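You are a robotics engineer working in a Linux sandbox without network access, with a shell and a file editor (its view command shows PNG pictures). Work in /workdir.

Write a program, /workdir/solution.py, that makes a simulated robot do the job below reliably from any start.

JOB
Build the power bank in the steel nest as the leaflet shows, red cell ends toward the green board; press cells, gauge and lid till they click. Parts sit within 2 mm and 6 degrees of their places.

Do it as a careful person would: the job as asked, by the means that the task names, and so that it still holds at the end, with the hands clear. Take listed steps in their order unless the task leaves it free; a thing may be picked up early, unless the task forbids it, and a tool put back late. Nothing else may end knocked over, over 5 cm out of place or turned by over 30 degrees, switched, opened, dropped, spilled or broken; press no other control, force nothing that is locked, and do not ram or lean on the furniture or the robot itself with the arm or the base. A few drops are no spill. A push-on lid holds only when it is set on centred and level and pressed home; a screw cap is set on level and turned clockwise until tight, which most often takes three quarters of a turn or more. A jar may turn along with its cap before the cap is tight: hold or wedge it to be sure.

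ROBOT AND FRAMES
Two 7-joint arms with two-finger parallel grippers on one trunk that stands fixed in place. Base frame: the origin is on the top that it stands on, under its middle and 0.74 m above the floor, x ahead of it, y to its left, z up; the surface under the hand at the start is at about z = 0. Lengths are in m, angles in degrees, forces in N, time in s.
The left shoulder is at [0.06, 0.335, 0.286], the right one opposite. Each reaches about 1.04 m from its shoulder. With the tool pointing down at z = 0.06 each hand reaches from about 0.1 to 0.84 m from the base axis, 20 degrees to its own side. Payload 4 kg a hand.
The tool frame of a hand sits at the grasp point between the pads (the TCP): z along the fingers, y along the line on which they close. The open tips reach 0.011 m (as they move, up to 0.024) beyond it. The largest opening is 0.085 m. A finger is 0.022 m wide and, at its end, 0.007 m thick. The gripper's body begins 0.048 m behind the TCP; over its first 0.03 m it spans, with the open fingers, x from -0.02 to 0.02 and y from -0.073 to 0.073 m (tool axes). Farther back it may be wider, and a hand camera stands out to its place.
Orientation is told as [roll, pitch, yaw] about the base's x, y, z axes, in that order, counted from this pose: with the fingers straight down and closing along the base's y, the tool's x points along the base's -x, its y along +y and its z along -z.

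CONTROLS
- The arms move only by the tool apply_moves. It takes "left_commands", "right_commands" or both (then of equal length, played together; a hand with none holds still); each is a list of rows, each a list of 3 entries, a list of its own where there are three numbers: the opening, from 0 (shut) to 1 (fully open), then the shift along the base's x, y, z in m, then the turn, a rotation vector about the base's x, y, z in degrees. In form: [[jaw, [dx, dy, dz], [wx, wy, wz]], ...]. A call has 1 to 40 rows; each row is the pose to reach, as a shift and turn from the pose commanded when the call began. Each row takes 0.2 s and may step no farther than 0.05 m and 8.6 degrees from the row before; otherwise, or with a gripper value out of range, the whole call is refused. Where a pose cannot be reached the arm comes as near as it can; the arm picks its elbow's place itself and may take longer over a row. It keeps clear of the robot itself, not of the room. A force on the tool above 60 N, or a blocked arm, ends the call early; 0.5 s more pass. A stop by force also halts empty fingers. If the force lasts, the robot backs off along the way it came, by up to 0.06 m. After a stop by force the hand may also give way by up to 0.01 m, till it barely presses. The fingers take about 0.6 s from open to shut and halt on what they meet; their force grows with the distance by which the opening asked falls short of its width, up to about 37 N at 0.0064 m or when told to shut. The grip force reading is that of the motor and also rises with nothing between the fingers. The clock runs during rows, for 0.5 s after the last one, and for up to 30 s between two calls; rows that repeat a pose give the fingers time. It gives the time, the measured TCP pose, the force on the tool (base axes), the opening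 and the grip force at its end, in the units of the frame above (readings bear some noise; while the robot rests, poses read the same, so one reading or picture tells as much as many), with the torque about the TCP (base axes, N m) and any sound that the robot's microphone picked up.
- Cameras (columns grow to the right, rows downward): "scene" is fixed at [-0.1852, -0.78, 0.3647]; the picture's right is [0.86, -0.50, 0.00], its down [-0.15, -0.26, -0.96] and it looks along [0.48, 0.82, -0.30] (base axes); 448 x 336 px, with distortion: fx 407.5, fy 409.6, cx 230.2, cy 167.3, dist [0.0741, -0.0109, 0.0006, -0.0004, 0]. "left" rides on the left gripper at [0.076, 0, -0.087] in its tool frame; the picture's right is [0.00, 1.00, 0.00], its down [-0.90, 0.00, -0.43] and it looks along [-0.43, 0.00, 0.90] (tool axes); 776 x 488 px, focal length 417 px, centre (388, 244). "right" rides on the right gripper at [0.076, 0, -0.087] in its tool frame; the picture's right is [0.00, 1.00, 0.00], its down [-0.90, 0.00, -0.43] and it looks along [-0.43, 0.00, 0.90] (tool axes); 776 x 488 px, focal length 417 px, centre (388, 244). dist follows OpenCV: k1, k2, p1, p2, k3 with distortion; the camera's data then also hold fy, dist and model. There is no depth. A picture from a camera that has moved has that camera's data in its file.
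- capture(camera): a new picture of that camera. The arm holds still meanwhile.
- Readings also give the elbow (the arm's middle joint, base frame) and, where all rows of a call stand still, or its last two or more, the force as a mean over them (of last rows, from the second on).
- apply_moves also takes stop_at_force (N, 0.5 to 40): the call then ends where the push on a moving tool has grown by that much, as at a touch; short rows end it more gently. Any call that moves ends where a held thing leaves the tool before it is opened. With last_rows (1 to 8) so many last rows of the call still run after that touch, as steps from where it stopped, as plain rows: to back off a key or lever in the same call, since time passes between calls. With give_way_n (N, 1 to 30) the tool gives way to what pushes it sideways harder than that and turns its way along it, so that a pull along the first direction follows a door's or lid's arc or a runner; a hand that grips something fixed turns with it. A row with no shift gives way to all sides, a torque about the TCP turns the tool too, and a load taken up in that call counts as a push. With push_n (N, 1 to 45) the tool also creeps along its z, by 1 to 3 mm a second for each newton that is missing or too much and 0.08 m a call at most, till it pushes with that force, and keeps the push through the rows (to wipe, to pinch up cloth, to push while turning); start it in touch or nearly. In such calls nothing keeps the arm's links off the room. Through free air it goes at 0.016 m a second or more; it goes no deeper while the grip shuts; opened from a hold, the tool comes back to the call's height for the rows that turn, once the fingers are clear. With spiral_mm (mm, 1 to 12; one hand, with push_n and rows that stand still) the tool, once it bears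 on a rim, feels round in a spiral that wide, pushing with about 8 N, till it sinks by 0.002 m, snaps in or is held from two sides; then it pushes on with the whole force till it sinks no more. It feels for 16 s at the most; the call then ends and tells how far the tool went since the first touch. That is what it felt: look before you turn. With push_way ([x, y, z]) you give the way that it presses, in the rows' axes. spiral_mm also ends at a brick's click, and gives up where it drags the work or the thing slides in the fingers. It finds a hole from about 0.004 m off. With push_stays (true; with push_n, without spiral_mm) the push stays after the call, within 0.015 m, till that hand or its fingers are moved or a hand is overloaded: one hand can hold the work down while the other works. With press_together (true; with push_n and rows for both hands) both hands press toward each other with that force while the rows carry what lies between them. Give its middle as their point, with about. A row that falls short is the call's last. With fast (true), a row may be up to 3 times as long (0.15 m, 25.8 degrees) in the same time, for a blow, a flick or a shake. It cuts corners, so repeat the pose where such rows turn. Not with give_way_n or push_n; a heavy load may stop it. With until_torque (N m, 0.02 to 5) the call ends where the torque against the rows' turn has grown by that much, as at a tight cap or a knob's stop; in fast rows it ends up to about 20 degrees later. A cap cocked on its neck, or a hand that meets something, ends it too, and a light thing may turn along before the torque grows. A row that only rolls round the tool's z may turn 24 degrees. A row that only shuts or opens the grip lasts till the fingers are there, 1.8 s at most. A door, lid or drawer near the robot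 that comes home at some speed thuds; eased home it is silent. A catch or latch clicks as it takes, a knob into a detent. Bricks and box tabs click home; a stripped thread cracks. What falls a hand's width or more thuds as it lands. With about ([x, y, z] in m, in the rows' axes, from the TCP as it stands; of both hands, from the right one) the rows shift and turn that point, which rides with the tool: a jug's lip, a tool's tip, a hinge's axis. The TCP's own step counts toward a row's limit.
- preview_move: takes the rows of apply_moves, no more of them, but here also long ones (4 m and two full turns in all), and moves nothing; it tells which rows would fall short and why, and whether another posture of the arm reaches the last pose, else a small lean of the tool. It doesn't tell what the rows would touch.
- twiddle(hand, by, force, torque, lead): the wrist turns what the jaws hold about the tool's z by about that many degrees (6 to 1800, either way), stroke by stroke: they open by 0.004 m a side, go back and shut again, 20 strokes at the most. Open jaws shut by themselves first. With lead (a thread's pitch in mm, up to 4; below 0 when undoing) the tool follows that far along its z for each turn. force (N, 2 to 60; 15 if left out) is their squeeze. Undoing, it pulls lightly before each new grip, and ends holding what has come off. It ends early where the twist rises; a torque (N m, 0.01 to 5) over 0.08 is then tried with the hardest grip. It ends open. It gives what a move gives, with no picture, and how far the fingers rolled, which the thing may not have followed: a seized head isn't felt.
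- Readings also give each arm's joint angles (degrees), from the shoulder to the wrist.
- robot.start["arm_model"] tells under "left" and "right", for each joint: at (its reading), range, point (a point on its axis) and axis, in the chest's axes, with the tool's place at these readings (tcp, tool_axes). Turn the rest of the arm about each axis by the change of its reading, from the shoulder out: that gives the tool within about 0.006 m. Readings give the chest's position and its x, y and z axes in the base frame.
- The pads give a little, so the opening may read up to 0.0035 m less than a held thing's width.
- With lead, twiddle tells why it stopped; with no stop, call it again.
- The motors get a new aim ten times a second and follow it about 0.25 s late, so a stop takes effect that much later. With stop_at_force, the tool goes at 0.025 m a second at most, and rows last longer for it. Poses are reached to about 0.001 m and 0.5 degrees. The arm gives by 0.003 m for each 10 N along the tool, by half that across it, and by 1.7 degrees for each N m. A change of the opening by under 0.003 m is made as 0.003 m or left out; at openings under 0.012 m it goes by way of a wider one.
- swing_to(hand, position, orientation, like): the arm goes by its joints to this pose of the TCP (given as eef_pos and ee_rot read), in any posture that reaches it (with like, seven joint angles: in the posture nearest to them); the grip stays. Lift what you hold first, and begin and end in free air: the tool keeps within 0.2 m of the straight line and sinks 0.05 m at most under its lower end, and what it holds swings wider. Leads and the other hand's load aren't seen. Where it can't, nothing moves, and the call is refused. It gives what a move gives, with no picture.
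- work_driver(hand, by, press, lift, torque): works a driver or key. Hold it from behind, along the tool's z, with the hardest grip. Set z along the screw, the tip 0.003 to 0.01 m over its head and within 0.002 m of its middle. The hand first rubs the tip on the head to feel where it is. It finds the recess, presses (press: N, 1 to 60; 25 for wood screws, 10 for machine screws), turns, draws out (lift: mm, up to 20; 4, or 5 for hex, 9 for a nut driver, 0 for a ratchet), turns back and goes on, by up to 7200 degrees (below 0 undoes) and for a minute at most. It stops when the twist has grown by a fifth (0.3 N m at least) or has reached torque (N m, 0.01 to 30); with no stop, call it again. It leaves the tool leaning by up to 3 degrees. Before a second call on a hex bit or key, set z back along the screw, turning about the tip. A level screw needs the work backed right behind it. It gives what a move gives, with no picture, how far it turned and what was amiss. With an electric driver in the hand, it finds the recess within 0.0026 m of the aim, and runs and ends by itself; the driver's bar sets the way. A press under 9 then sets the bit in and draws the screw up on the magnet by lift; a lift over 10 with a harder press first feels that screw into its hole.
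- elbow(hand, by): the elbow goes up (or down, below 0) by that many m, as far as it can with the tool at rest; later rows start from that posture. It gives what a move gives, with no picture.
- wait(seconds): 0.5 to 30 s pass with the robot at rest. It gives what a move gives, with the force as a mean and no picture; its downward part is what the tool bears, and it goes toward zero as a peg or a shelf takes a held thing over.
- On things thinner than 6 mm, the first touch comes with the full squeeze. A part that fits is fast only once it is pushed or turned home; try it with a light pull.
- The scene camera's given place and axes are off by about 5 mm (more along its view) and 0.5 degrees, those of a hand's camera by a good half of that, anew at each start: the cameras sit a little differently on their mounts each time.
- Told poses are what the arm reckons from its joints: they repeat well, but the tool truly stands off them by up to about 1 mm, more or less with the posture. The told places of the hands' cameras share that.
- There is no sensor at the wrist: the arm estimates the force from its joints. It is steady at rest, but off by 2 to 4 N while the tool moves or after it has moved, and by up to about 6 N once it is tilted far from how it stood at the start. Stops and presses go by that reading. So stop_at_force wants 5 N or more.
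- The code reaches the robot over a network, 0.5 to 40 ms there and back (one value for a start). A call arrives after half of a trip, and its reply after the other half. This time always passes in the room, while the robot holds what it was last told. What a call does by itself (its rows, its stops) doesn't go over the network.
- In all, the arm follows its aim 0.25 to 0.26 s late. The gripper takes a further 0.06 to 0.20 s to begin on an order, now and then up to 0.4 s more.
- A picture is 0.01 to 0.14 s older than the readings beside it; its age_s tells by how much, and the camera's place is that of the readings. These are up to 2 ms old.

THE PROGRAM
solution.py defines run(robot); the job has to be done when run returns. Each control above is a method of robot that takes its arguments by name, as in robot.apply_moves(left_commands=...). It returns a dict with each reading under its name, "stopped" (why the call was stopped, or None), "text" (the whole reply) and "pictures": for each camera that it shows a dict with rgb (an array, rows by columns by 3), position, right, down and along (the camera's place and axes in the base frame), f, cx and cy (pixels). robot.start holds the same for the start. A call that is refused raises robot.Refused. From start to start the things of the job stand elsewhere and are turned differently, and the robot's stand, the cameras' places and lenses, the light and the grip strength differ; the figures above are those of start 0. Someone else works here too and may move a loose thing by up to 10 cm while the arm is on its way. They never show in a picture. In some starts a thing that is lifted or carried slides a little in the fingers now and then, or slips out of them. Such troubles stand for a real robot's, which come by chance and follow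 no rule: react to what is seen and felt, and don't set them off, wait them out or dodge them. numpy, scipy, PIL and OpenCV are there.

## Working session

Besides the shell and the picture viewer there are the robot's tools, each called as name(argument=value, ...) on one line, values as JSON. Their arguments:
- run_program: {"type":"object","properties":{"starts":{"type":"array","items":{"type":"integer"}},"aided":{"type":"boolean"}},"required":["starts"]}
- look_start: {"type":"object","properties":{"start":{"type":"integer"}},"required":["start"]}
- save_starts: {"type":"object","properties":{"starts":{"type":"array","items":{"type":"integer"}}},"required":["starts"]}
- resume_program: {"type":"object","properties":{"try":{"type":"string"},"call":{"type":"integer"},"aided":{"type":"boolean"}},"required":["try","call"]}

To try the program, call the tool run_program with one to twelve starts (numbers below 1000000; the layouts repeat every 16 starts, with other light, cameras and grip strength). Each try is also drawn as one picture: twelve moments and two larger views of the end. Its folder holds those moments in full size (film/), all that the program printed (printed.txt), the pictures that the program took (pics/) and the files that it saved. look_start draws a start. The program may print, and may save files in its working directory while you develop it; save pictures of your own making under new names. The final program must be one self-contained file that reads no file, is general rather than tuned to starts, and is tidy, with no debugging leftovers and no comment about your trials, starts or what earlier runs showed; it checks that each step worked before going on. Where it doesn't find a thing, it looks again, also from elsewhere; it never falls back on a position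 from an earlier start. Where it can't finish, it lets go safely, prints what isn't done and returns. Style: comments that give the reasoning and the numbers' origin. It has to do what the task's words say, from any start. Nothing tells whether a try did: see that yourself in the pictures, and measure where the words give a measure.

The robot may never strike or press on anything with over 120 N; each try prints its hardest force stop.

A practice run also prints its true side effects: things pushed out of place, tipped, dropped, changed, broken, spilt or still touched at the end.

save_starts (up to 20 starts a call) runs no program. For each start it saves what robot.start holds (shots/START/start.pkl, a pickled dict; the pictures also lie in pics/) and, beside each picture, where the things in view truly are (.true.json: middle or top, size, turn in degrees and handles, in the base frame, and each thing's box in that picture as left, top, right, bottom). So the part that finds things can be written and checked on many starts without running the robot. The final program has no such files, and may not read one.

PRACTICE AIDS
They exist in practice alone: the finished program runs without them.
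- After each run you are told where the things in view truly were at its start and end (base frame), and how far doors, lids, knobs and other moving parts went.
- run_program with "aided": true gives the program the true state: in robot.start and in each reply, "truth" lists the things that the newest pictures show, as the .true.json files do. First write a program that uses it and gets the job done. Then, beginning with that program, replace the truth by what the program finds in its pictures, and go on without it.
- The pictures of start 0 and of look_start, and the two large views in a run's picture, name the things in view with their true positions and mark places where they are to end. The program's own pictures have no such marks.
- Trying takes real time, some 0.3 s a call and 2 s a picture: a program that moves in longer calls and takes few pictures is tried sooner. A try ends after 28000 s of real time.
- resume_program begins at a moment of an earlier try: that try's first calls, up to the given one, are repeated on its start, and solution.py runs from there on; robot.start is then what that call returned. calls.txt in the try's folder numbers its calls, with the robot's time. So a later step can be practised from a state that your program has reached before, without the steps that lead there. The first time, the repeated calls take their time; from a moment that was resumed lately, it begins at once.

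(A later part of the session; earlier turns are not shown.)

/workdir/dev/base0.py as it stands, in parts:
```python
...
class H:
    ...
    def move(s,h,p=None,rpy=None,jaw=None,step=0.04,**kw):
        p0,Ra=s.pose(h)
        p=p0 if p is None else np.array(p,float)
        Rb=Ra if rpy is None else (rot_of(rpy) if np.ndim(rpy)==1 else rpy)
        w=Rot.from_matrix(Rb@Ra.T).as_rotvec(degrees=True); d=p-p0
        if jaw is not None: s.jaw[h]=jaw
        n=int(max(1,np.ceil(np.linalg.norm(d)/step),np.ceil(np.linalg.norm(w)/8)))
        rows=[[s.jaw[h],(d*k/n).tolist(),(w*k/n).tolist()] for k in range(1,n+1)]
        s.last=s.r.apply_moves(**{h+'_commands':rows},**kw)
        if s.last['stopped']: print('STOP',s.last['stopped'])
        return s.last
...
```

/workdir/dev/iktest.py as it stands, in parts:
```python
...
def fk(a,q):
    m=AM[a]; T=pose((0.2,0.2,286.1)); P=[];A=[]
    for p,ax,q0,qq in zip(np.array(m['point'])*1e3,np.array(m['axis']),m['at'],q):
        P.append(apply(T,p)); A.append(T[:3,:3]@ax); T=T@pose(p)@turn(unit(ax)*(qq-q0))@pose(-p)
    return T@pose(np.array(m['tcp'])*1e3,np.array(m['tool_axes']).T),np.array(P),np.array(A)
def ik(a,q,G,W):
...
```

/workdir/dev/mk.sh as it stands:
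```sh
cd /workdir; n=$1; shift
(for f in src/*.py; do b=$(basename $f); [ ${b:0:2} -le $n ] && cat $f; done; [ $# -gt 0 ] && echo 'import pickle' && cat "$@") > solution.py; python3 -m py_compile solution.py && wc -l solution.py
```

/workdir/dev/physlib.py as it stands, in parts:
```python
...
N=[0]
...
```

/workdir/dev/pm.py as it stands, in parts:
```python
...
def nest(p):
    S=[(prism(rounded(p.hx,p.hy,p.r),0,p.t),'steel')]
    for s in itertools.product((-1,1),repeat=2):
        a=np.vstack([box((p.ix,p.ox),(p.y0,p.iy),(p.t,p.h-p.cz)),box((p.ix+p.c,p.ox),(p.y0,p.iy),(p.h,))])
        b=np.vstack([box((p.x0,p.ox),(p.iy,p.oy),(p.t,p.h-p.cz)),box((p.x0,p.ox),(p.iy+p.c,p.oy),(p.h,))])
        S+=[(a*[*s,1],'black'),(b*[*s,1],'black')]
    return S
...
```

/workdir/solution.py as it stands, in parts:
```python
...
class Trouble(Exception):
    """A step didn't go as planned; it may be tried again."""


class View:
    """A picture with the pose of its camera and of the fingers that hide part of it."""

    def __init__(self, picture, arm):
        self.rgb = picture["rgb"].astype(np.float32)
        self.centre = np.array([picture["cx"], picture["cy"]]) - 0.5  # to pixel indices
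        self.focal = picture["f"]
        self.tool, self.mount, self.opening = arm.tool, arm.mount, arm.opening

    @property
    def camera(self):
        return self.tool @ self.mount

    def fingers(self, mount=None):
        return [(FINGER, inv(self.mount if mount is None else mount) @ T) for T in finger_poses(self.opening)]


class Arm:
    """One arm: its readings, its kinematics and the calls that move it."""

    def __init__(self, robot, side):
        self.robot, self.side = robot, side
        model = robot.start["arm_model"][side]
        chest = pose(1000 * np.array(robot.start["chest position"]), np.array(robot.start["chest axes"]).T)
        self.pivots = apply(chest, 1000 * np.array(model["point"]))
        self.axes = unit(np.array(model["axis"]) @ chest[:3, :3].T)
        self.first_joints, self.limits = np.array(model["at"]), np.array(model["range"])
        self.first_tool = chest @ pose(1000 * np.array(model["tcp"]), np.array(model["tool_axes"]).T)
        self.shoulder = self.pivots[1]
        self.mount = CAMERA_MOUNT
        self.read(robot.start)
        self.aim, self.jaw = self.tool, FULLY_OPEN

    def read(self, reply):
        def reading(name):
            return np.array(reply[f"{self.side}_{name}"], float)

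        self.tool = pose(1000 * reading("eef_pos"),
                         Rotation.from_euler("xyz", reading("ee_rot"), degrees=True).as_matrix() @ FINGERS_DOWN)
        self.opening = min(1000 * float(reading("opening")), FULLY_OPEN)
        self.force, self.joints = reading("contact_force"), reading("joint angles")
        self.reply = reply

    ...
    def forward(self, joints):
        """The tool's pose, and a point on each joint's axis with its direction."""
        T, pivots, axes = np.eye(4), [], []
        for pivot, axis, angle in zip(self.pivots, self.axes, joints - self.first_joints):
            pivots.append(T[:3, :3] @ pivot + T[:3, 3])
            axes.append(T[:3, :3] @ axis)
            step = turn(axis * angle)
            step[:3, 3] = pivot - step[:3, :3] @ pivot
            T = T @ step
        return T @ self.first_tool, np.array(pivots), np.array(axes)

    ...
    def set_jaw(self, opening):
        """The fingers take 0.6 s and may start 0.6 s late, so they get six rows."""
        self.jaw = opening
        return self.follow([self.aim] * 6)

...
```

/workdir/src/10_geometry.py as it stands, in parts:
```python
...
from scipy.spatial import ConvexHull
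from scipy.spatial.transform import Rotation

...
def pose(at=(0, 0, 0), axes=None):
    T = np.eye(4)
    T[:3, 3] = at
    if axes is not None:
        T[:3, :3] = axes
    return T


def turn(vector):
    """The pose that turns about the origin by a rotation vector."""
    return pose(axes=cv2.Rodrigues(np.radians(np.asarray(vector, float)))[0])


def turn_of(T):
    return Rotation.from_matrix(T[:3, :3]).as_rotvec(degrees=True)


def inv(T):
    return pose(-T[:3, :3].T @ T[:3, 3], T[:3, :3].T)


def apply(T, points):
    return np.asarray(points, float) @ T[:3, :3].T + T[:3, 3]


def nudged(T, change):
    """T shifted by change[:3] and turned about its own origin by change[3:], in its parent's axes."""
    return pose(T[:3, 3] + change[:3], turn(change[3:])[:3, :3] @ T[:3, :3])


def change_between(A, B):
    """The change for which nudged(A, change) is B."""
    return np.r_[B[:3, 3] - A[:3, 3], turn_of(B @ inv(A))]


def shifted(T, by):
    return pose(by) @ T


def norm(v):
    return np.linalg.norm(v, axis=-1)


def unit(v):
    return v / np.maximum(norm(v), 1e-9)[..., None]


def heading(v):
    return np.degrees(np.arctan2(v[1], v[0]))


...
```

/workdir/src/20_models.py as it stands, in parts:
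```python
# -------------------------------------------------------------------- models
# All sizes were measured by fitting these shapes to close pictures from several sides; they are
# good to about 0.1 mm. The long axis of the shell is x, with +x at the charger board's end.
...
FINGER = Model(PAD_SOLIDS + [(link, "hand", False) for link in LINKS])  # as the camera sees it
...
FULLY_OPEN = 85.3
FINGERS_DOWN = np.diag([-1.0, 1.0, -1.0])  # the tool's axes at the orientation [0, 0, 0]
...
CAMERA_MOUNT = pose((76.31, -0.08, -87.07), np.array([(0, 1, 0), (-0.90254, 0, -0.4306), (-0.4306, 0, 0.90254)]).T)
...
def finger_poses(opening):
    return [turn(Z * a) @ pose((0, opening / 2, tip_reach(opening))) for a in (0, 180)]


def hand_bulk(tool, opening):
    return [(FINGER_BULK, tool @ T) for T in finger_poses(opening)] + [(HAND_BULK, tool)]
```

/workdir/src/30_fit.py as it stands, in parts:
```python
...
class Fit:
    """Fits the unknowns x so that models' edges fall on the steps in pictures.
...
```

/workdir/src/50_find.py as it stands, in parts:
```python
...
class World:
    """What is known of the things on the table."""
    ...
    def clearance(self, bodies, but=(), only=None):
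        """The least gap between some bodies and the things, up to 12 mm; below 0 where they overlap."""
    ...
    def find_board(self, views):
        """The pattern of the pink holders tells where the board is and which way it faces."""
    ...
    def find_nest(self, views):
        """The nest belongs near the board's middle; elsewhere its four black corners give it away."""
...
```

View /workdir/pics/m.png

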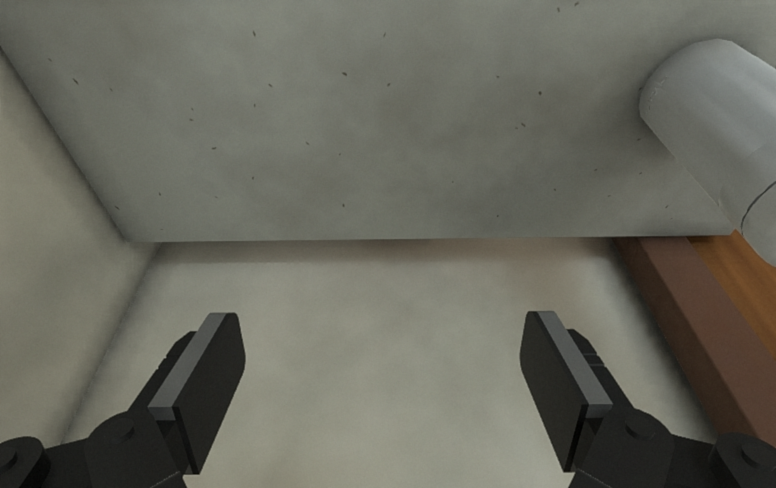

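```bash
cd /workdir; export OMP_NUM_THREADS=1
cat > src/40_arm.py <<'E'


# ---------------------------------------------------------------------- arms

STIFFNESS = 2.2  # N for each mm that the tool is held back from its aim, as read while pressing


class Trouble(Exception):
    """A step didn't go as planned; it may be tried again."""


class View:
    """A picture with the pose of its camera and of the fingers that hide part of it."""

    def __init__(self, picture, arm):
        self.rgb = picture["rgb"].astype(np.float32)
        self.centre = np.array([picture["cx"], picture["cy"]]) - 0.5  # to pixel indices
        self.focal = picture["f"]
        self.arm, self.tool, self.opening = arm, arm.tool, arm.opening

    @property
    def camera(self):
        return self.tool @ self.arm.mount

    def fingers(self, mount=None):
        return [(FINGER, inv(self.arm.mount if mount is None else mount) @ T) for T in finger_poses(self.opening)]


class Arm:
    """One arm: its readings, its kinematics and the calls that move it."""

    def __init__(self, robot, side):
        self.robot, self.side = robot, side
        model = robot.start["arm_model"][side]
        chest = pose(1000 * np.array(robot.start["chest position"]), np.array(robot.start["chest axes"]).T)
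        self.pivots = apply(chest, 1000 * np.array(model["point"]))
        self.axes = unit(np.array(model["axis"]) @ chest[:3, :3].T)
        self.first_joints, self.limits = np.array(model["at"]), np.array(model["range"])
        self.first_tool = chest @ pose(1000 * np.array(model["tcp"]), np.array(model["tool_axes"]).T)
        self.shoulder = self.pivots[1]
        self.heard = ""
        self.read(robot.start)
        self.aim, self.jaw = self.tool, FULLY_OPEN  # what has been commanded
        self.load = None
        self.mount, self.open_views = CAMERA_MOUNT, []
        self.calibrate(View(robot.start["pictures"][side], self))

    def read(self, reply):
        def reading(name):
            return np.array(reply[f"{self.side}_{name}"], float)

        self.tool = pose(1000 * reading("eef_pos"),
                         Rotation.from_euler("xyz", reading("ee_rot"), degrees=True).as_matrix() @ FINGERS_DOWN)
        self.opening = min(1000 * float(reading("opening")), FULLY_OPEN)
        self.force, self.joints = reading("contact_force"), reading("joint angles")
        self.heard += str(reply.get("heard") or "")

    def look(self):
        view = View(self.robot.capture(camera=self.side)["pictures"][self.side], self)
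        self.calibrate(view)
        return view

    def calibrate(self, view):
        """Finds how the camera really sits (2 to 3 mm and 0.2 degrees off) from the open fingers.

        The first five pictures are used together, as each shows the fingers against another ground.
        """
        if view.opening > FULLY_OPEN - 0.5 and len(self.open_views) < 5:
            self.open_views.append(view)
            fit = Fit(lambda x: [(v, *finger, []) for v in self.open_views
                                 for finger in v.fingers(nudged(CAMERA_MOUNT, x))],
                      [2.5] * 3 + [0.18] * 3, reaches=(24, 5, 3), search=900)
            self.mount = nudged(CAMERA_MOUNT, fit.x)

    def forward(self, joints):
        """The tool's pose, and a point on each joint's axis with its direction."""
        T, pivots, axes = np.eye(4), [], []
        for pivot, axis, angle in zip(self.pivots, self.axes, joints - self.first_joints):
            pivots.append(T[:3, :3] @ pivot + T[:3, 3])
            axes.append(T[:3, :3] @ axis)
            step = turn(axis * angle)
            step[:3, 3] = pivot - step[:3, :3] @ pivot
            T = T @ step
        return T @ self.first_tool, np.array(pivots), np.array(axes)

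    def solve(self, goal, joints):
        """The joint angles near these for a pose with the elbow straight up (third joint at 0), or None."""
        free = np.array([1, 1, 0, 1, 1, 1, 1])
        joints = joints * free
        for _ in range(25):
            T, pivots, axes = self.forward(joints)
            error = change_between(T, goal)
            if np.abs(error).max() < 0.3:
                # The elbow mustn't be stretched or folded right up, nor the wrist straight.
                return joints if 15 < joints[3] < self.limits[3, 1] - 2 and 10 < joints[5] < self.limits[5, 1] - 4 else None
            slopes = np.vstack([np.radians(np.cross(axes, T[:3, 3] - pivots)).T, axes.T]) * free
            step = slopes.T @ np.linalg.solve(slopes @ slopes.T + 1e-3 * np.eye(6), error)
            joints = joints + step / max(1, np.abs(step[:6]).max() / 25)
        return None

    def posture(self, goal):
        """Joint angles for a pose that leave the rolling joints 15 degrees to spare, or None."""
        joints = self.solve(goal, np.array([heading(goal[:3, 3] - self.shoulder) * self.axes[0, 2], 25, 0, 95, 0, 60, 0]))
        if joints is not None:
            joints = (joints + 180) % 360 - 180
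            if (np.abs(joints[::2]) < self.limits[::2, 1] - 15).all():
                return joints
        return None

    def balls(self, joints):
        """The middles of balls of 55 mm radius that cover the arm, the hand and its camera."""
        tool, pivots, _ = self.forward(joints)
        chain = [pivots[1], pivots[3], pivots[5], tool[:3, 3]]
        return np.vstack([np.linspace(a, b, 7)[1:] for a, b in zip(chain, chain[1:])]
                         + [apply(tool, [(60, 0, -105), (0, 35, -50), (0, -35, -50)])])

    def follow(self, poses, touching=False):
        """Runs through the poses, one a row.

        The rows count from the commanded pose, which isn't told. In free air the arm lands within
        about 0.3 mm of it, so a part of each miss corrects the reckoning, and all of a large one.
        """
        changes = [change_between(self.aim, T) for T in poses]
        rows = [[float(np.clip(self.jaw / FULLY_OPEN, 0, 1)), (c[:3] / 1000).tolist(), c[3:].tolist()] for c in changes]
        reply = self.robot.apply_moves(**{self.side + "_commands": rows})
        self.read(reply)
        self.aim = poses[-1]
        miss = change_between(self.aim, self.tool)
        if reply["stopped"] or (not touching and np.abs(miss).max() > 5):
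            self.aim = self.tool
            raise Trouble(reply["stopped"] or f"the {self.side} arm fell short of its aim")
        if not touching and len(poses) > 2 and poses[-1] is poses[-2]:
            self.aim = nudged(self.aim, 0.3 * miss)

    def move(self, goal, step=12.0, touching=False):
        """A short straight move. Two rows at rest let the arm, which lags, come to a stand."""
        change = change_between(self.aim, goal)
        count = int(max(norm(change[:3]) / step, norm(change[3:]) / 5)) + 1
        self.follow([nudged(self.aim, change * k / count) for k in range(1, count)] + [goal] * 3, touching)

    def set_jaw(self, opening):
        """The fingers take 0.6 s and may start 0.6 s late, so they get six rows."""
        self.jaw = min(opening, FULLY_OPEN)
        self.follow([self.aim] * 6, touching=True)

    def lower(self, goal, force=3.5, step=2.5, until=""):
        """Goes to a pose in short steps till it is held back with about that force (N) or that sound is heard.

        How far the tool lags behind its aim tells a touch more finely than the force reading, which is
        off by some N. Afterwards the push is taken off. Returns how far from the goal the tool stopped.
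        """
        start, change = self.aim, change_between(self.aim, goal)
        way, count = unit(change[:3]), int(norm(change[:3]) / step) + 1
        for k in range(1, count + 1):
            self.move(nudged(start, change * k / count), step=1.3, touching=True)
            lag = (self.aim - self.tool)[:3, 3] @ way
            if max(STIFFNESS * lag, -self.force @ way - 5) > force or (until and until in self.heard):
                break
        short = (goal - self.tool)[:3, 3] @ way
        if lag > 0.8:
            self.move(shifted(self.aim, -way * (lag - 0.4)), step=4, touching=True)
        return short

    def raise_elbow(self):
        """The elbow drifts sideways as the hand turns, where it could meet a wall or the other arm."""
        if abs(self.joints[2]) > 15:
            try:
                self.read(self.robot.elbow(hand=self.side, by=0.25))
            except self.robot.Refused:
                pass

    def holds(self):
        """Empty fingers reach the opening that was asked, which is 3 mm or more under a part's width."""
        return self.load is not None and self.jaw + 1.3 < self.opening < self.load.width + 3
E
cat > src/60_moves.py <<'E'


# ------------------------------------------------------------- getting about

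TRAVEL_HEIGHT = 50.0  # for the lowest point of hand and load; the finished power bank stands 42 mm high
LOOK_SLANT = 17.0  # from the vertical: the middle of what an upright hand's camera sees beside the fingers
ROOM = (660.0, 420.0)  # the walls stand about this far to the side of the board's middle and behind it


def upright(at, yaw):
    return pose(at) @ turn(Z * yaw) @ pose(axes=FINGERS_DOWN)


def yaw_of(tool):
    return heading(tool[:3, 1]) - 90


def wrapped(angle):
    return (angle + 180) % 360 - 180


def sweep(start, goal, spin, step):
    """Rows of at most step mm and step / 5 degrees from one pose to another that turn by spin about the vertical."""
    rest = change_between(start, nudged(goal, np.r_[0, 0, 0, -spin * Z]))
    count = int(max(norm(rest[:3]), 5 * (abs(spin) + norm(rest[3:]))) / step) + 1
    return [nudged(nudged(start, rest * s), np.r_[0, 0, 0, s * spin * Z]) for s in np.arange(1, count + 1) / count]


class Mover:
    """Takes the hands about without meeting the things, the walls or each other, and has them look round."""

    def __init__(self, robot):
        self.arms = [Arm(robot, side) for side in ("left", "right")]
        self.active = self.arms[0]
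        self.world = World()

    def bulk(self, arm, tool):
        load = [] if arm.load is None else [(arm.load.part.kind.model, tool @ arm.load.T)]
        return hand_bulk(tool, max(arm.jaw, arm.opening)) + load

    def in_room(self, balls):
        if self.world.board is None:
            return True
        local = apply(inv(self.world.board.T), balls)
        return np.abs(local[:, 0]).max() < ROOM[0] - 55 and local[:, 1].max() < ROOM[1] - 55

    def reaches(self, arm, tool):
        """Whether the arm can take that pose, with room for the open hand beside the leaflet and the stand."""
        joints = arm.posture(tool)
        return (joints is not None and self.in_room(arm.balls(joints))
                and self.world.clearance(hand_bulk(tool, FULLY_OPEN), only=(LEAFLET, STAND)) > 8)

    def route(self, arm, goal, avoid=None):
        """The legs (up, across, down) of the lowest clear way to a pose and the balls that the arm sweeps, or None."""
        ending = arm.posture(goal)
        if ending is None:
            return None
        step = 40 if arm.load is None else 25
        spin = wrapped(yaw_of(goal) - yaw_of(arm.aim))
        carried = [] if arm.load is None else [arm.load.part]
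        for extra, spin in itertools.product((0, 50, 120, 220), (spin, spin - 360 * np.sign(spin))):
            ends = []
            for T in (arm.aim, goal):
                lowest = min(apply(P, model.corners)[:, 2].min() for model, P in self.bulk(arm, T))
                ends.append(shifted(T, Z * max(0, TRAVEL_HEIGHT + extra - lowest)))
            legs = [sweep(arm.aim, ends[0], 0, 15), sweep(*ends, spin, step), sweep(ends[1], goal, 0, 15)]
            postures = [arm.joints]
            for T in sum(legs, []):
                if postures[-1] is not None:
                    postures.append(arm.solve(T, postures[-1]))
            # A way that ends with a joint a whole turn further on goes round the wrong side.
            if postures[-1] is None or np.abs(postures[-1] - ending).max() > 20:
                continue
            balls = np.vstack([arm.balls(joints) for joints in postures[1:]])
            if (self.in_room(balls) and (avoid is None or cdist(balls, avoid).min() > 115)
                    and all(self.world.clearance(self.bulk(arm, T), carried) > 5 for T in legs[1])):
                return legs, balls
        return None

    def go_along(self, arm, legs):
        for leg in legs:
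            if len(leg) > 1 or np.abs(change_between(arm.aim, leg[0])).max() > 3:
                for k in range(0, len(leg), 18):  # 18 rows turn by less than half a turn
                    arm.follow(leg[k:k + 18] + [leg[k:k + 18][-1]])
                    arm.raise_elbow()
        arm.move(legs[-1][-1])

    def make_way(self, idle, swept, busy):
        """Parks the idle arm high up, close to its shoulder and as far as can be from where the other will go."""
        if cdist(idle.balls(idle.joints), swept).min() > 150:
            return
        options = []
        for bearing, twist in itertools.product(range(-75, 90, 15), (0, 90, 180, 270)):
            goal = upright((*apply(pose(idle.shoulder) @ turn(Z * bearing), 270 * X)[:2], 470), bearing + twist)
            if self.reaches(idle, goal):
                gap = cdist(idle.balls(idle.posture(goal)), swept).min()
                options.append((min(gap, 230) - 0.1 * abs(wrapped(yaw_of(goal) - yaw_of(idle.aim))), gap, goal))
        for _, gap, goal in sorted(options, key=lambda option: -option[0])[:8]:
            found = gap > 120 and self.route(idle, goal, busy.balls(busy.joints))
            if found:
                return self.go_along(idle, found[0])
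        raise Trouble(f"the {idle.side} arm can't get out of the way")

    def travel(self, arm, goal):
        found = self.route(arm, goal)
        if found is None:
            raise Trouble(f"the {arm.side} arm has no clear way")
        self.make_way(self.arms[arm is self.arms[0]], found[1], arm)
        self.active = arm
        self.go_along(arm, found[0])

    def effort(self, arm, tool):
        """A rough price of getting to a pose: the turn of the hand, and a change of arms."""
        return 0.012 * abs(wrapped(yaw_of(tool) - yaw_of(arm.aim))) + 2 * (arm is not self.active)

    def look_at(self, point, height, across):
        """A picture of a point from that high, as wide as can be along the heading across; None if it can't be had."""
        options = []
        for arm, twist in itertools.product(self.arms, range(0, 360, 30)):
            back = np.tan(np.radians(LOOK_SLANT)) * height
            tool = upright((*point[:2], height), across + 90 + twist) @ pose(back * X - CAMERA_MOUNT[:3, 3])
            options.append((self.effort(arm, tool) + 6 * abs(np.sin(np.radians(twist))), arm, tool))
        for _, arm, tool in sorted(options, key=lambda option: option[0]):
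            if self.reaches(arm, tool) and self.route(arm, tool):
                arm.jaw = FULLY_OPEN
                self.travel(arm, tool)
                return arm.look()
        return None

    def find_workplace(self):
        """Looks between the robot and where its hands wait, from above the leaflet's top (265 mm)."""
        views = [arm.open_views[0] for arm in self.arms]
        ahead = turn(Z * heading(sum(arm.tool[:3, 3] for arm in self.arms)))
        for arm in self.arms:
            arm.move(shifted(arm.aim, Z * max(0, 310 - arm.aim[2, 3])), step=30)
        for spot in ((310, 0), (310, 170), (310, -170), (420, 0), (220, 0), (400, 280), (400, -280)):
            views += filter(None, [self.look_at(apply(ahead, (*spot, 0)), 400, heading(ahead[:3, 1]))])
            if self.world.board is None:
                self.world.find_board(views)
            if self.world.board is not None and self.world.find_nest(views):
                return views
        raise Trouble("the nest wasn't found")

    def survey(self, near=None):
        """Yields pictures all over the board and the table round it, again and again from other sides."""
        board = self.world.board.T
        if near is not None:
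            for twist in (0, 90):
                yield from filter(None, [self.look_at(near, 260, yaw_of(self.active.aim) + 90 + twist)])
        rounds = [(0, [(x, y) for x, ys in ((-230, (70, -110)), (0, (-110, 70)), (230, (70, -110))) for y in ys]),
                  (90, [(x, y) for y, way in ((20, 1), (-190, -1)) for x in (-390, -130, 130, 390)[::way]]),
                  (45, [(x, y) for x in (-420, -210, 0, 210, 420) for y in (110, -60, -230)])]
        for twist, spots in rounds:
            spots = [apply(board, (*spot, 0)) for spot in spots]
            for spot in spots if near is None else sorted(spots, key=lambda s: norm(s - near)):
                yield from filter(None, [self.look_at(spot, 290, heading(board[:3, 0]) + twist)])
E
sed -i 's/^from scipy.spatial.transform import Rotation/from scipy.spatial.distance import cdist\nfrom scipy.spatial.transform import Rotation/' src/10_geometry.py
cat > dev/hooks.py <<'E'
import time
np.set_printoptions(precision=2,suppress=True,linewidth=170)
_look=Arm.look; _N=[0]; TRUTH={}
def _save(v):
    d={k:x for k,x in v.__dict__.items() if k!='arm'}; d.update(rgb=v.rgb.astype(np.uint8),mount=v.arm.mount,side=v.arm.side)
    v.n=_N[0]; pickle.dump(d,open(f'v{_N[0]:03d}.pkl','wb')); _N[0]+=1
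def look(self):
    v=_look(self); _save(v); return v
Arm.look=look
E
cat > dev/surv.py <<'E'
def run(robot):
    t=time.process_time(); m=Mover(robot)
    for a in m.arms: _save(a.open_views[0])
    views=m.find_workplace(); w=m.world
    print('board',w.board.T[:3,3],turn_of(w.board.T),'nest',w.nest.T[:3,3],turn_of(w.nest.T),len(views),time.process_time()-t)
    for k,v in zip(range(6),m.survey()): print(v.arm.side,v.tool[:3,3],round(yaw_of(v.tool)),v.arm.joints[2])
    print([(change_between(CAMERA_MOUNT,a.mount),len(a.open_views)) for a in m.arms],time.process_time()-t)
E
bash dev/mk.sh 60 dev/hooks.py dev/surv.py
```

```text
1153 solution.py
```

run_program(starts=[22], aided=true)

```text
start 22: the program crashed; ended at 27 s after 13 calls; force stops 0; side effects: none; picture: runs/011_start22/film.png
truly, at the start (base frame, m): power bank shell middle [0.387, 0.088, 0.016], turned -135.0 degrees; black contact plate middle [0.267, -0.006, 0.017], turned -135.0 degrees; yellow contact plate middle [0.19, 0.005, 0.017], turned 143.0 degrees; red contact plate middle [0.241, -0.138, 0.014], turned 36.0 degrees; charger board middle [0.162, 0.08, 0.02], turned -45.0 degrees; push button middle [0.19, -0.114, 0.006], turned 175.0 degrees; round cell middle [0.495, 0.177, 0.017], turned -85.0 degrees; round cell middle [0.481, 0.27, 0.017], turned 45.0 degrees; round cell middle [0.438, 0.313, 0.017], turned 45.0 degrees; round cell middle [0.294, 0.334, 0.017], turned -175.0 degrees; charge gauge middle [0.134, 0.009, 0.02], turned -135.0 degrees; power bank lid middle [0.177, 0.214, 0.014], turned -135.0 degrees; power bank leaflet middle [0.496, -0.04, 0.133], turned -134.0 degrees; assembly nest middle [0.312, 0.163, 0.015], turned -135.0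 degrees; battery job board middle [0.317, 0.158, 0.008], turned -135.0 degrees
truly, at the end (base frame, m): power bank shell middle [0.387, 0.088, 0.016], turned -135.0 degrees; black contact plate middle [0.267, -0.006, 0.017], turned -135.0 degrees; yellow contact plate middle [0.19, 0.005, 0.017], turned 143.0 degrees; red contact plate middle [0.241, -0.138, 0.014], turned 36.0 degrees; charger board middle [0.162, 0.08, 0.02], turned -45.0 degrees; push button middle [0.19, -0.114, 0.006], turned 175.0 degrees; round cell middle [0.495, 0.177, 0.017], turned -85.0 degrees; round cell middle [0.481, 0.27, 0.017], turned 45.0 degrees; round cell middle [0.438, 0.313, 0.017], turned 45.0 degrees; round cell middle [0.294, 0.334, 0.017], turned -175.0 degrees; charge gauge middle [0.134, 0.009, 0.02], turned -135.0 degrees; power bank lid middle [0.177, 0.214, 0.014], turned -135.0 degrees; assembly nest middle [0.312, 0.163, 0.015], turned -135.0 degrees; battery job board middle [0.317, 0.158, 0.008], turned -135.0 degrees
Traceback (most recent call last):
  File "solution.py", line 1150, in run
    views=m.find_workplace(); w=m.world
  File "solution.py", line 1117, in find_workplace
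    views += filter(None, [self.look_at(apply(ahead, (*spot, 0)), 400, heading(ahead[:3, 1]))])
                           ~~~~~~~~~~~~^^^^^^^^^^^^^^^^^^^^^^^^^^^^^^^^^^^^^^^^^^^^^^^^^^^^^^
  File "solution.py", line 1106, in look_at
    self.travel(arm, tool)
    ~~~~~~~~~~~^^^^^^^^^^^
  File "solution.py", line 1088, in travel
    self.make_way(self.arms[arm is self.arms[0]], found[1], arm)
    ~~~~~~~~~~~~~^^^^^^^^^^^^^^^^^^^^^^^^^^^^^^^^^^^^^^^^^^^^^^^
  File "solution.py", line 1081, in make_way
    return self.go_along(idle, found[0])
           ~~~~~~~~~~~~~^^^^^^^^^^^^^^^^
  File "solution.py", line 1064, in go_along
    arm.follow(leg[k:k + 18] + [leg[k:k + 18][-1]])
    ~~~~~~~~~~^^^^^^^^^^^^^^^^^^^^^^^^^^^^^^^^^^^^^
  File "solution.py", line 711, in follow
    raise Trouble(reply["stopped"] or f"the {self.side} arm fell short of its aim")
<run_path>.Trouble: stopped in row 10 (right hand): the arm was blocked (hand on something outside); the commanded pose is now the measured one
```

```bash
cd /workdir; wc -l src/*.py dev/*.py; cat src/10_geometry.py src/20_models.py
```

```text
   170 src/10_geometry.py
   138 src/20_models.py
   106 src/25_kinds.py
   166 src/30_fit.py
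   174 src/40_arm.py
   226 src/50_find.py
   156 src/60_moves.py
    63 dev/ba.py
    32 dev/base0.py
    13 dev/crop.py
    43 dev/fingers.py
    15 dev/holders.py
     9 dev/hooks.py
    25 dev/iktest.py
    22 dev/lib.py
    43 dev/measure.py
     9 dev/measure2.py
     9 dev/mont.py
    15 dev/ortho.py
   107 dev/phys.py
    39 dev/phys2.py
    59 dev/physlib.py
   100 dev/pm.py
     6 dev/show.py
     7 dev/surv.py
    13 dev/t1.py
     1 dev/t2.py
  1766 total
import itertools

import cv2
import numpy as np
from scipy.ndimage import gaussian_filter1d, maximum_filter1d
from scipy.spatial import ConvexHull
from scipy.spatial.distance import cdist
from scipy.spatial.transform import Rotation

# ------------------------------------------------------------------ geometry
# Lengths are in mm and angles in degrees; a pose is a 4 x 4 matrix.

X, Y, Z = np.eye(3)


def pose(at=(0, 0, 0), axes=None):
    T = np.eye(4)
    T[:3, 3] = at
    if axes is not None:
        T[:3, :3] = axes
    return T


def turn(vector):
    """The pose that turns about the origin by a rotation vector."""
    return pose(axes=cv2.Rodrigues(np.radians(np.asarray(vector, float)))[0])


def turn_of(T):
    return Rotation.from_matrix(T[:3, :3]).as_rotvec(degrees=True)


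def inv(T):
    return pose(-T[:3, :3].T @ T[:3, 3], T[:3, :3].T)


def apply(T, points):
    return np.asarray(points, float) @ T[:3, :3].T + T[:3, 3]


def nudged(T, change):
    """T shifted by change[:3] and turned about its own origin by change[3:], in its parent's axes."""
    return pose(T[:3, 3] + change[:3], turn(change[3:])[:3, :3] @ T[:3, :3])


def change_between(A, B):
    """The change for which nudged(A, change) is B."""
    return np.r_[B[:3, 3] - A[:3, 3], turn_of(B @ inv(A))]


def shifted(T, by):
    return pose(by) @ T


def norm(v):
    return np.linalg.norm(v, axis=-1)


def unit(v):
    return v / np.maximum(norm(v), 1e-9)[..., None]


def heading(v):
    return np.degrees(np.arctan2(v[1], v[0]))


def angle_between(a, b):
    return np.degrees(np.arccos(np.clip(unit(a) @ unit(b), -1, 1)))


def rounded(half_x, half_y, radius=0.0, at=(0, 0), pieces=4):
    """The outline of a rectangle with round corners; a circle where all three sizes agree."""
    points = []
    for k, (sx, sy) in enumerate([(1, 1), (-1, 1), (-1, -1), (1, -1)]):
        for a in np.radians(90 * k + np.linspace(0, 90, pieces + 1 if radius else 1)):
            points.append([at[0] + sx * (half_x - radius) + radius * np.cos(a),
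                           at[1] + sy * (half_y - radius) + radius * np.sin(a)])
    return np.array(points)


def circle(radius, at=(0, 0), corners=24):
    a = np.arange(corners) * 2 * np.pi / corners
    return np.c_[np.cos(a), np.sin(a)] * radius + at


def loft(*layers):
    """The corners of a convex solid from its (outline, height) layers."""
    return np.vstack([np.c_[outline, np.full(len(outline), z)] for outline, z in layers])


def prism(outline, low, high):
    return loft((outline, low), (outline, high))


def box(xs, ys, zs):
    return np.array(list(itertools.product(xs, ys, zs)), float)


def wall(outer, inner, low, high):
    """A ring between two outlines, cut into convex pieces."""
    return [prism(np.array([outer[k - 1], outer[k], inner[k], inner[k - 1]]), low, high)
            for k in range(len(outer))]


class Model:
    """A thing as a union of coloured convex solids, with sample points along their edges."""

    def __init__(self, solids, step=1.0):
        """solids: (corners, colour name) or (corners, colour name, False) if its edges aren't to be matched."""
        self.solids = [np.asarray(s[0], float) for s in solids]
        self.colours = np.array([COLOURS[s[1]] for s in solids], float)
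        planes, self.first, samples = [], [], []
        for index, (corners, solid) in enumerate(zip(self.solids, solids)):
            hull = ConvexHull(corners)
            self.first.append(sum(len(p) for p in planes))
            planes.append(hull.equations[np.unique(hull.equations.round(4) + 0.0, axis=0, return_index=True)[1]])
            if len(solid) == 2:
                samples += self._samples(index, corners, hull, step)
        self.planes = np.vstack(planes).astype(np.float32)
        self.owner = np.repeat(np.arange(len(solids)), [len(p) for p in planes])
        everything = np.vstack(self.solids)
        self.corners = everything[ConvexHull(everything).vertices]
        self.low, self.high = everything.min(0), everything.max(0)
        if samples:
            columns = [np.array(c) for c in zip(*samples)]
            # The two rims of a paint-thin solid coincide: one of them is enough.
            keep = np.unique((columns[0] * 4 + 0.37).round(), axis=0, return_index=True)[1]
            self.points, self.tangents, self.faces, self.spans, self.source = [c[keep] for c in columns]

    @staticmethod
    def _samples(index, corners, hull, step):
        found = []
        for f, neighbours in enumerate(hull.neighbors):
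            for k, g in enumerate(neighbours):
                faces = hull.equations[[f, g], :3]
                i, j = np.delete(hull.simplices[f], k)
                length = norm(corners[j] - corners[i])
                if g > f and faces[0] @ faces[1] < 0.9999 and length > 0.4:
                    count = max(1, round(length / step))
                    for s in (np.arange(count) + 0.5) / count:
                        found.append((corners[i] * (1 - s) + corners[j] * s, (corners[j] - corners[i]) / length,
                                      faces, length / count, (index, i, j, s)))
        return found

    def cast(self, origin, rays):
        """Where rays from one point first meet the thing: the distance in ray lengths and the face."""
        depth, face = np.full(len(rays), np.inf), np.zeros(len(rays), int)
        with np.errstate(divide="ignore", invalid="ignore"):
            a, b = (self.low - 0.1 - origin) / rays, (self.high + 0.1 - origin) / rays
            near = np.flatnonzero(np.minimum(a, b).max(1) < np.maximum(a, b).min(1))
            slope = rays[near].astype(np.float32) @ self.planes[:, :3].T
            t = -(self.planes[:, :3] @ origin + self.planes[:, 3]).astype(np.float32) / slope
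        if len(near):
            enter = np.where(slope < 0, t, -np.inf)
            inside = np.maximum.reduceat(enter, self.first, axis=1)
            outside = np.minimum.reduceat(np.where(slope < 0, np.inf, t), self.first, axis=1)
            inside[~(inside < outside) | (outside < 0)] = np.inf
            solid = inside.argmin(1)
            depth[near] = inside.min(1)
            face[near] = ((enter == inside.min(1)[:, None]) & (self.owner == solid[:, None])).argmax(1)
        return depth, face

    def depth_inside(self, points):
        """How deep each point lies in the thing; below 0, at least that far outside."""
        result = -np.maximum(self.low - points, points - self.high).max(1)
        near = np.flatnonzero(result > -12)
        if len(near):
            height = points[near].astype(np.float32) @ self.planes[:, :3].T + self.planes[:, 3]
            result[near] = -np.maximum.reduceat(height, self.first, axis=1).min(1)
        return result


# -------------------------------------------------------------------- models
# All sizes were measured by fitting these shapes to close pictures from several sides; they are
# good to about 0.1 mm. The long axis of the shell is x, with +x at the charger board's end.

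# Typical RGB values; only their ratios matter. "hand" hides things without having edges to match.
COLOURS = dict(ground=(100, 100, 98), steel=(125, 120, 112), white=(190, 188, 176), black=(35, 35, 35),
               red=(165, 40, 35), yellow=(185, 145, 28), orange=(210, 105, 30), blue=(42, 95, 165),
               green=(35, 95, 45), pink=(190, 130, 135), metal=(170, 166, 156), bar=(150, 172, 188),
               tin=(100, 100, 100), slate=(60, 62, 64), pad=(85, 85, 85), hand=(0, 0, 0))

SLOTS = dict(black=-87.95, yellow=-17.58, red=52.78)  # x of the plates' slots, in the leaflet's order
LANE = 11.0  # y of the cells' axes
FLOOR, RIM = 2.0, 11.5  # heights in the shell
BOARD_TOP = 8.0
CELL_RADIUS = 9.06
PLATE_HALF_HEIGHT = 8.45
BUTTON_HALF_HEIGHT = 6.0
RING_AT, SOCKET_AT = (-7.5, 12.33), (-7.5, -6.95)  # on the charger board
SIGNS = list(itertools.product((-1, 1), repeat=2))


def paint(outline, z):
    return prism(outline, z - 0.003, z + 0.003)


def chamfered(xs, ys, low, high, by):
    return np.vstack([box(xs, ys, (low, high - by)), box((xs[0] + by, xs[1] - by), (ys[0] + by, ys[1] - by), (high,))])


def shell_solids():
    outline = rounded(95, 25, 5)
    white = wall(outline, rounded(93, 23, 3), 1.9, RIM) + [loft((rounded(94, 24, 4), 0), (outline, 1.9))]
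    gap = 1.78  # half of a slot's width
    for xs in ((SLOTS["black"] + gap, SLOTS["yellow"] - gap), (SLOTS["yellow"] + gap, SLOTS["red"] - gap),
               (SLOTS["red"] + gap, 57.5)):
        white += [chamfered(xs, ys, FLOOR, 11.2, 1) for ys in ((-1.54, 1.54), (20.45, 23.5), (-23.5, -20.45))]
    for side in (-1, 1):
        pin = (84, side * 18.2)
        white += [prism(circle(2.7, (x, side * 18.2), 12), FLOOR, 11.7) for x in (63.1, 84)]
        white.append(loft((circle(1.45, pin, 12), 11.7), (circle(1.45, pin, 12), 15.5), (circle(0.5, pin, 12), 16.5)))
        white.append(chamfered(sorted((side * 89.9, side * 93)), (-5, 5), FLOOR, 13.5, 0.8))
    solids = [(s, "white") for s in white] + [(prism(rounded(94, 24, 5), 0.1, FLOOR), "white", False)]
    solids += [(paint(rounded(3.5, 23, 0, (x, 0)), FLOOR), colour) for colour, x in SLOTS.items()]
    for y in (-LANE, LANE):
        solids += [(paint(rounded(4, 1.05, 0, (x, y)), FLOOR), "black") for x in (-77.7, -7.4)]
        solids += [(paint(rounded(*half, 0, (x, y)), FLOOR), "red")
                   for x in (-27.8, 42.6) for half in ((4, 1.05), (1.05, 4))]
    return solids


def nest_solids():
    end = np.vstack([box((95.4, 103.4), (3.35, 25.35), (8, 11.5)), box((96.9, 103.4), (3.35, 25.35), (13,))])
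    side = np.vstack([box((81.4, 103.4), (25.35, 33.35), (8, 11.5)), box((81.4, 103.4), (26.85, 33.35), (13,))])
    return [(prism(rounded(110.3, 40.3, 5), 0, 8), "steel")] + [
        (block * [*s, 1], "black") for s in SIGNS for block in (end, side)]


def lid_solids():
    outline = rounded(95, 25, 5)
    return [(loft((outline, 0), (outline, 10.9), (rounded(94.7, 24.7, 4.7), 11.9)), "white"),
            (paint(circle(5.9, (66.5, 12.3)), 11.9), "black"), (paint(rounded(4.7, 8.75, 0, (66.5, -7)), 11.9), "black")]


def charger_solids():
    solids = [(prism(rounded(15.45, 20.95, 1.5, pieces=2), 0, 1.6), "green")]
    for side in (-1, 1):
        solids += [(box((2, 15.3), (side * 0.55, side * 14.83), (1.6, 7.85)), "metal"),
                   (paint(circle(1.73, (10, side * 18.2), 12), 1.6), "tin")]
    black = wall(circle(6.9, RING_AT, 16), circle(5.54, RING_AT, 16), 1.6, 4.4)
    black += wall(rounded(7.9, 11.85, 0, SOCKET_AT), rounded(6.36, 10.35, 0, SOCKET_AT), 1.6, 3.05)
    return solids + [(s, "black") for s in black]


def gauge_solids():
    return [(prism(rounded(6, 10, 0.8, pieces=1), 0, 8), "black")] + [
        (paint(rounded(3.32, 1.13, 0, (0, y)), 8), "bar") for y in (-6, -2, 2, 6)]


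def button_solids():
    h = BUTTON_HALF_HEIGHT
    return [(loft((circle(5.05), -h), (circle(5.05), h - 1), (circle(4.05), h)), "orange")]


def plate_solids(colour):
    h, face, rim = PLATE_HALF_HEIGHT, rounded(1.5, 22.35), rounded(0.8, 21.65)
    return [(loft((rim, -h), (face, 0.7 - h), (face, h - 0.7), (rim, h)), colour)] + [
        (loft(*[(rounded(half, 4.1, 0, (0, y)), z) for half, z in ((1.5, -5.6), (2.3, -2.8), (2.3, 2.8), (1.5, 5.6))]),
         "tin") for y in (-LANE, LANE)]


def cell_solids():
    body, end = circle(CELL_RADIUS, corners=32), circle(CELL_RADIUS - 0.66, corners=32)
    return [(loft((end, -32.5), (body, -31.84), (body, 21.3))[:, [2, 0, 1]], "blue"),
            (loft((body, 21.3), (body, 31.84), (end, 32.5))[:, [2, 0, 1]], "red")]


def board_solids():
    """The job board with its holders; x is to the right and y toward the leaflet."""
    holders = [(8, 4, 4.5, (x, y + side)) for x in (-219, -171) for y in (-84, -24, 36, 96) for side in (-10, 10)]
    holders += [(12.5, 14, 9, (x, y)) for x in (150, 195, 240) for y in (57.3, 98.7)]
    holders += [(28, 18, 8, (165, -55)), (8, 16, 8, (235, -25))]
    return [(prism(rounded(270, 145, 4, pieces=2), 0, BOARD_TOP), "slate")] + [
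        (prism(rounded(a / 2, b / 2, 0, at), BOARD_TOP, BOARD_TOP + h), "pink") for a, b, h, at in holders]


# One finger: y is 0 at the pad's face and z is 0 at its tip. Behind the pad come its links.
PAD = np.array([(-11, -37.46), (-11, -3.86), (-9.58, -1.43), (-7.28, 0),
                (7.28, 0), (9.58, -1.43), (11, -3.86), (11, -37.46)])
PAD_SOLIDS = [(prism(PAD, 0.13, 1.61)[:, [0, 2, 1]], "black"), (prism(PAD, 1.61, 7.63)[:, [0, 2, 1]], "pad")]
LINKS = [np.vstack([box((-7.5, 7.5), (7.5, 13.5), (-7,)), box((-8, 8), (7.5, 17), (-30,))]),
         np.vstack([box((-19, 19), (4, 24), (-39, -60)), box((-19, 19), (10, 20), (-34,)),
                    box((-10, 10), (38,), (-50, -60))])]
FINGER = Model(PAD_SOLIDS + [(link, "hand", False) for link in LINKS])  # as the camera sees it
FINGER_BULK = Model([(prism(PAD, 0.13, 7.63)[:, [0, 2, 1]], "pad")] + [(link, "hand") for link in LINKS], 1.5)
FULLY_OPEN = 85.3
FINGERS_DOWN = np.diag([-1.0, 1.0, -1.0])  # the tool's axes at the orientation [0, 0, 0]
# The camera in the tool frame, from the task's figures; its columns are right, down and along.
CAMERA_MOUNT = pose((76.31, -0.08, -87.07), np.array([(0, 1, 0), (-0.90254, 0, -0.4306), (-0.4306, 0, 0.90254)]).T)
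# The gripper's body (the task's figures, then generously), the wrist and the camera's housing.
HAND_BULK = Model([(corners, "hand") for corners in (
    box((-20, 20), (-73, 73), (-48, -78)), prism(rounded(40, 62, 25, pieces=2), -78, -140),
    prism(circle(50, corners=12), -140, -350), apply(CAMERA_MOUNT, box((-24, 24), (-24, 24), (2, -28))),
    box((30, 85), (-24, 24), (-100, -150)))], 8)


def tip_reach(opening):
    """How far the tips stand beyond the TCP: 11 mm when open, more as their 57.5 mm links swing in."""
    return np.sqrt(57.5 ** 2 - (37 - (FULLY_OPEN - opening) / 2) ** 2) - 33


def finger_poses(opening):
    return [turn(Z * a) @ pose((0, opening / 2, tip_reach(opening))) for a in (0, 180)]


def hand_bulk(tool, opening):
    return [(FINGER_BULK, tool @ T) for T in finger_poses(opening)] + [(HAND_BULK, tool)]
```

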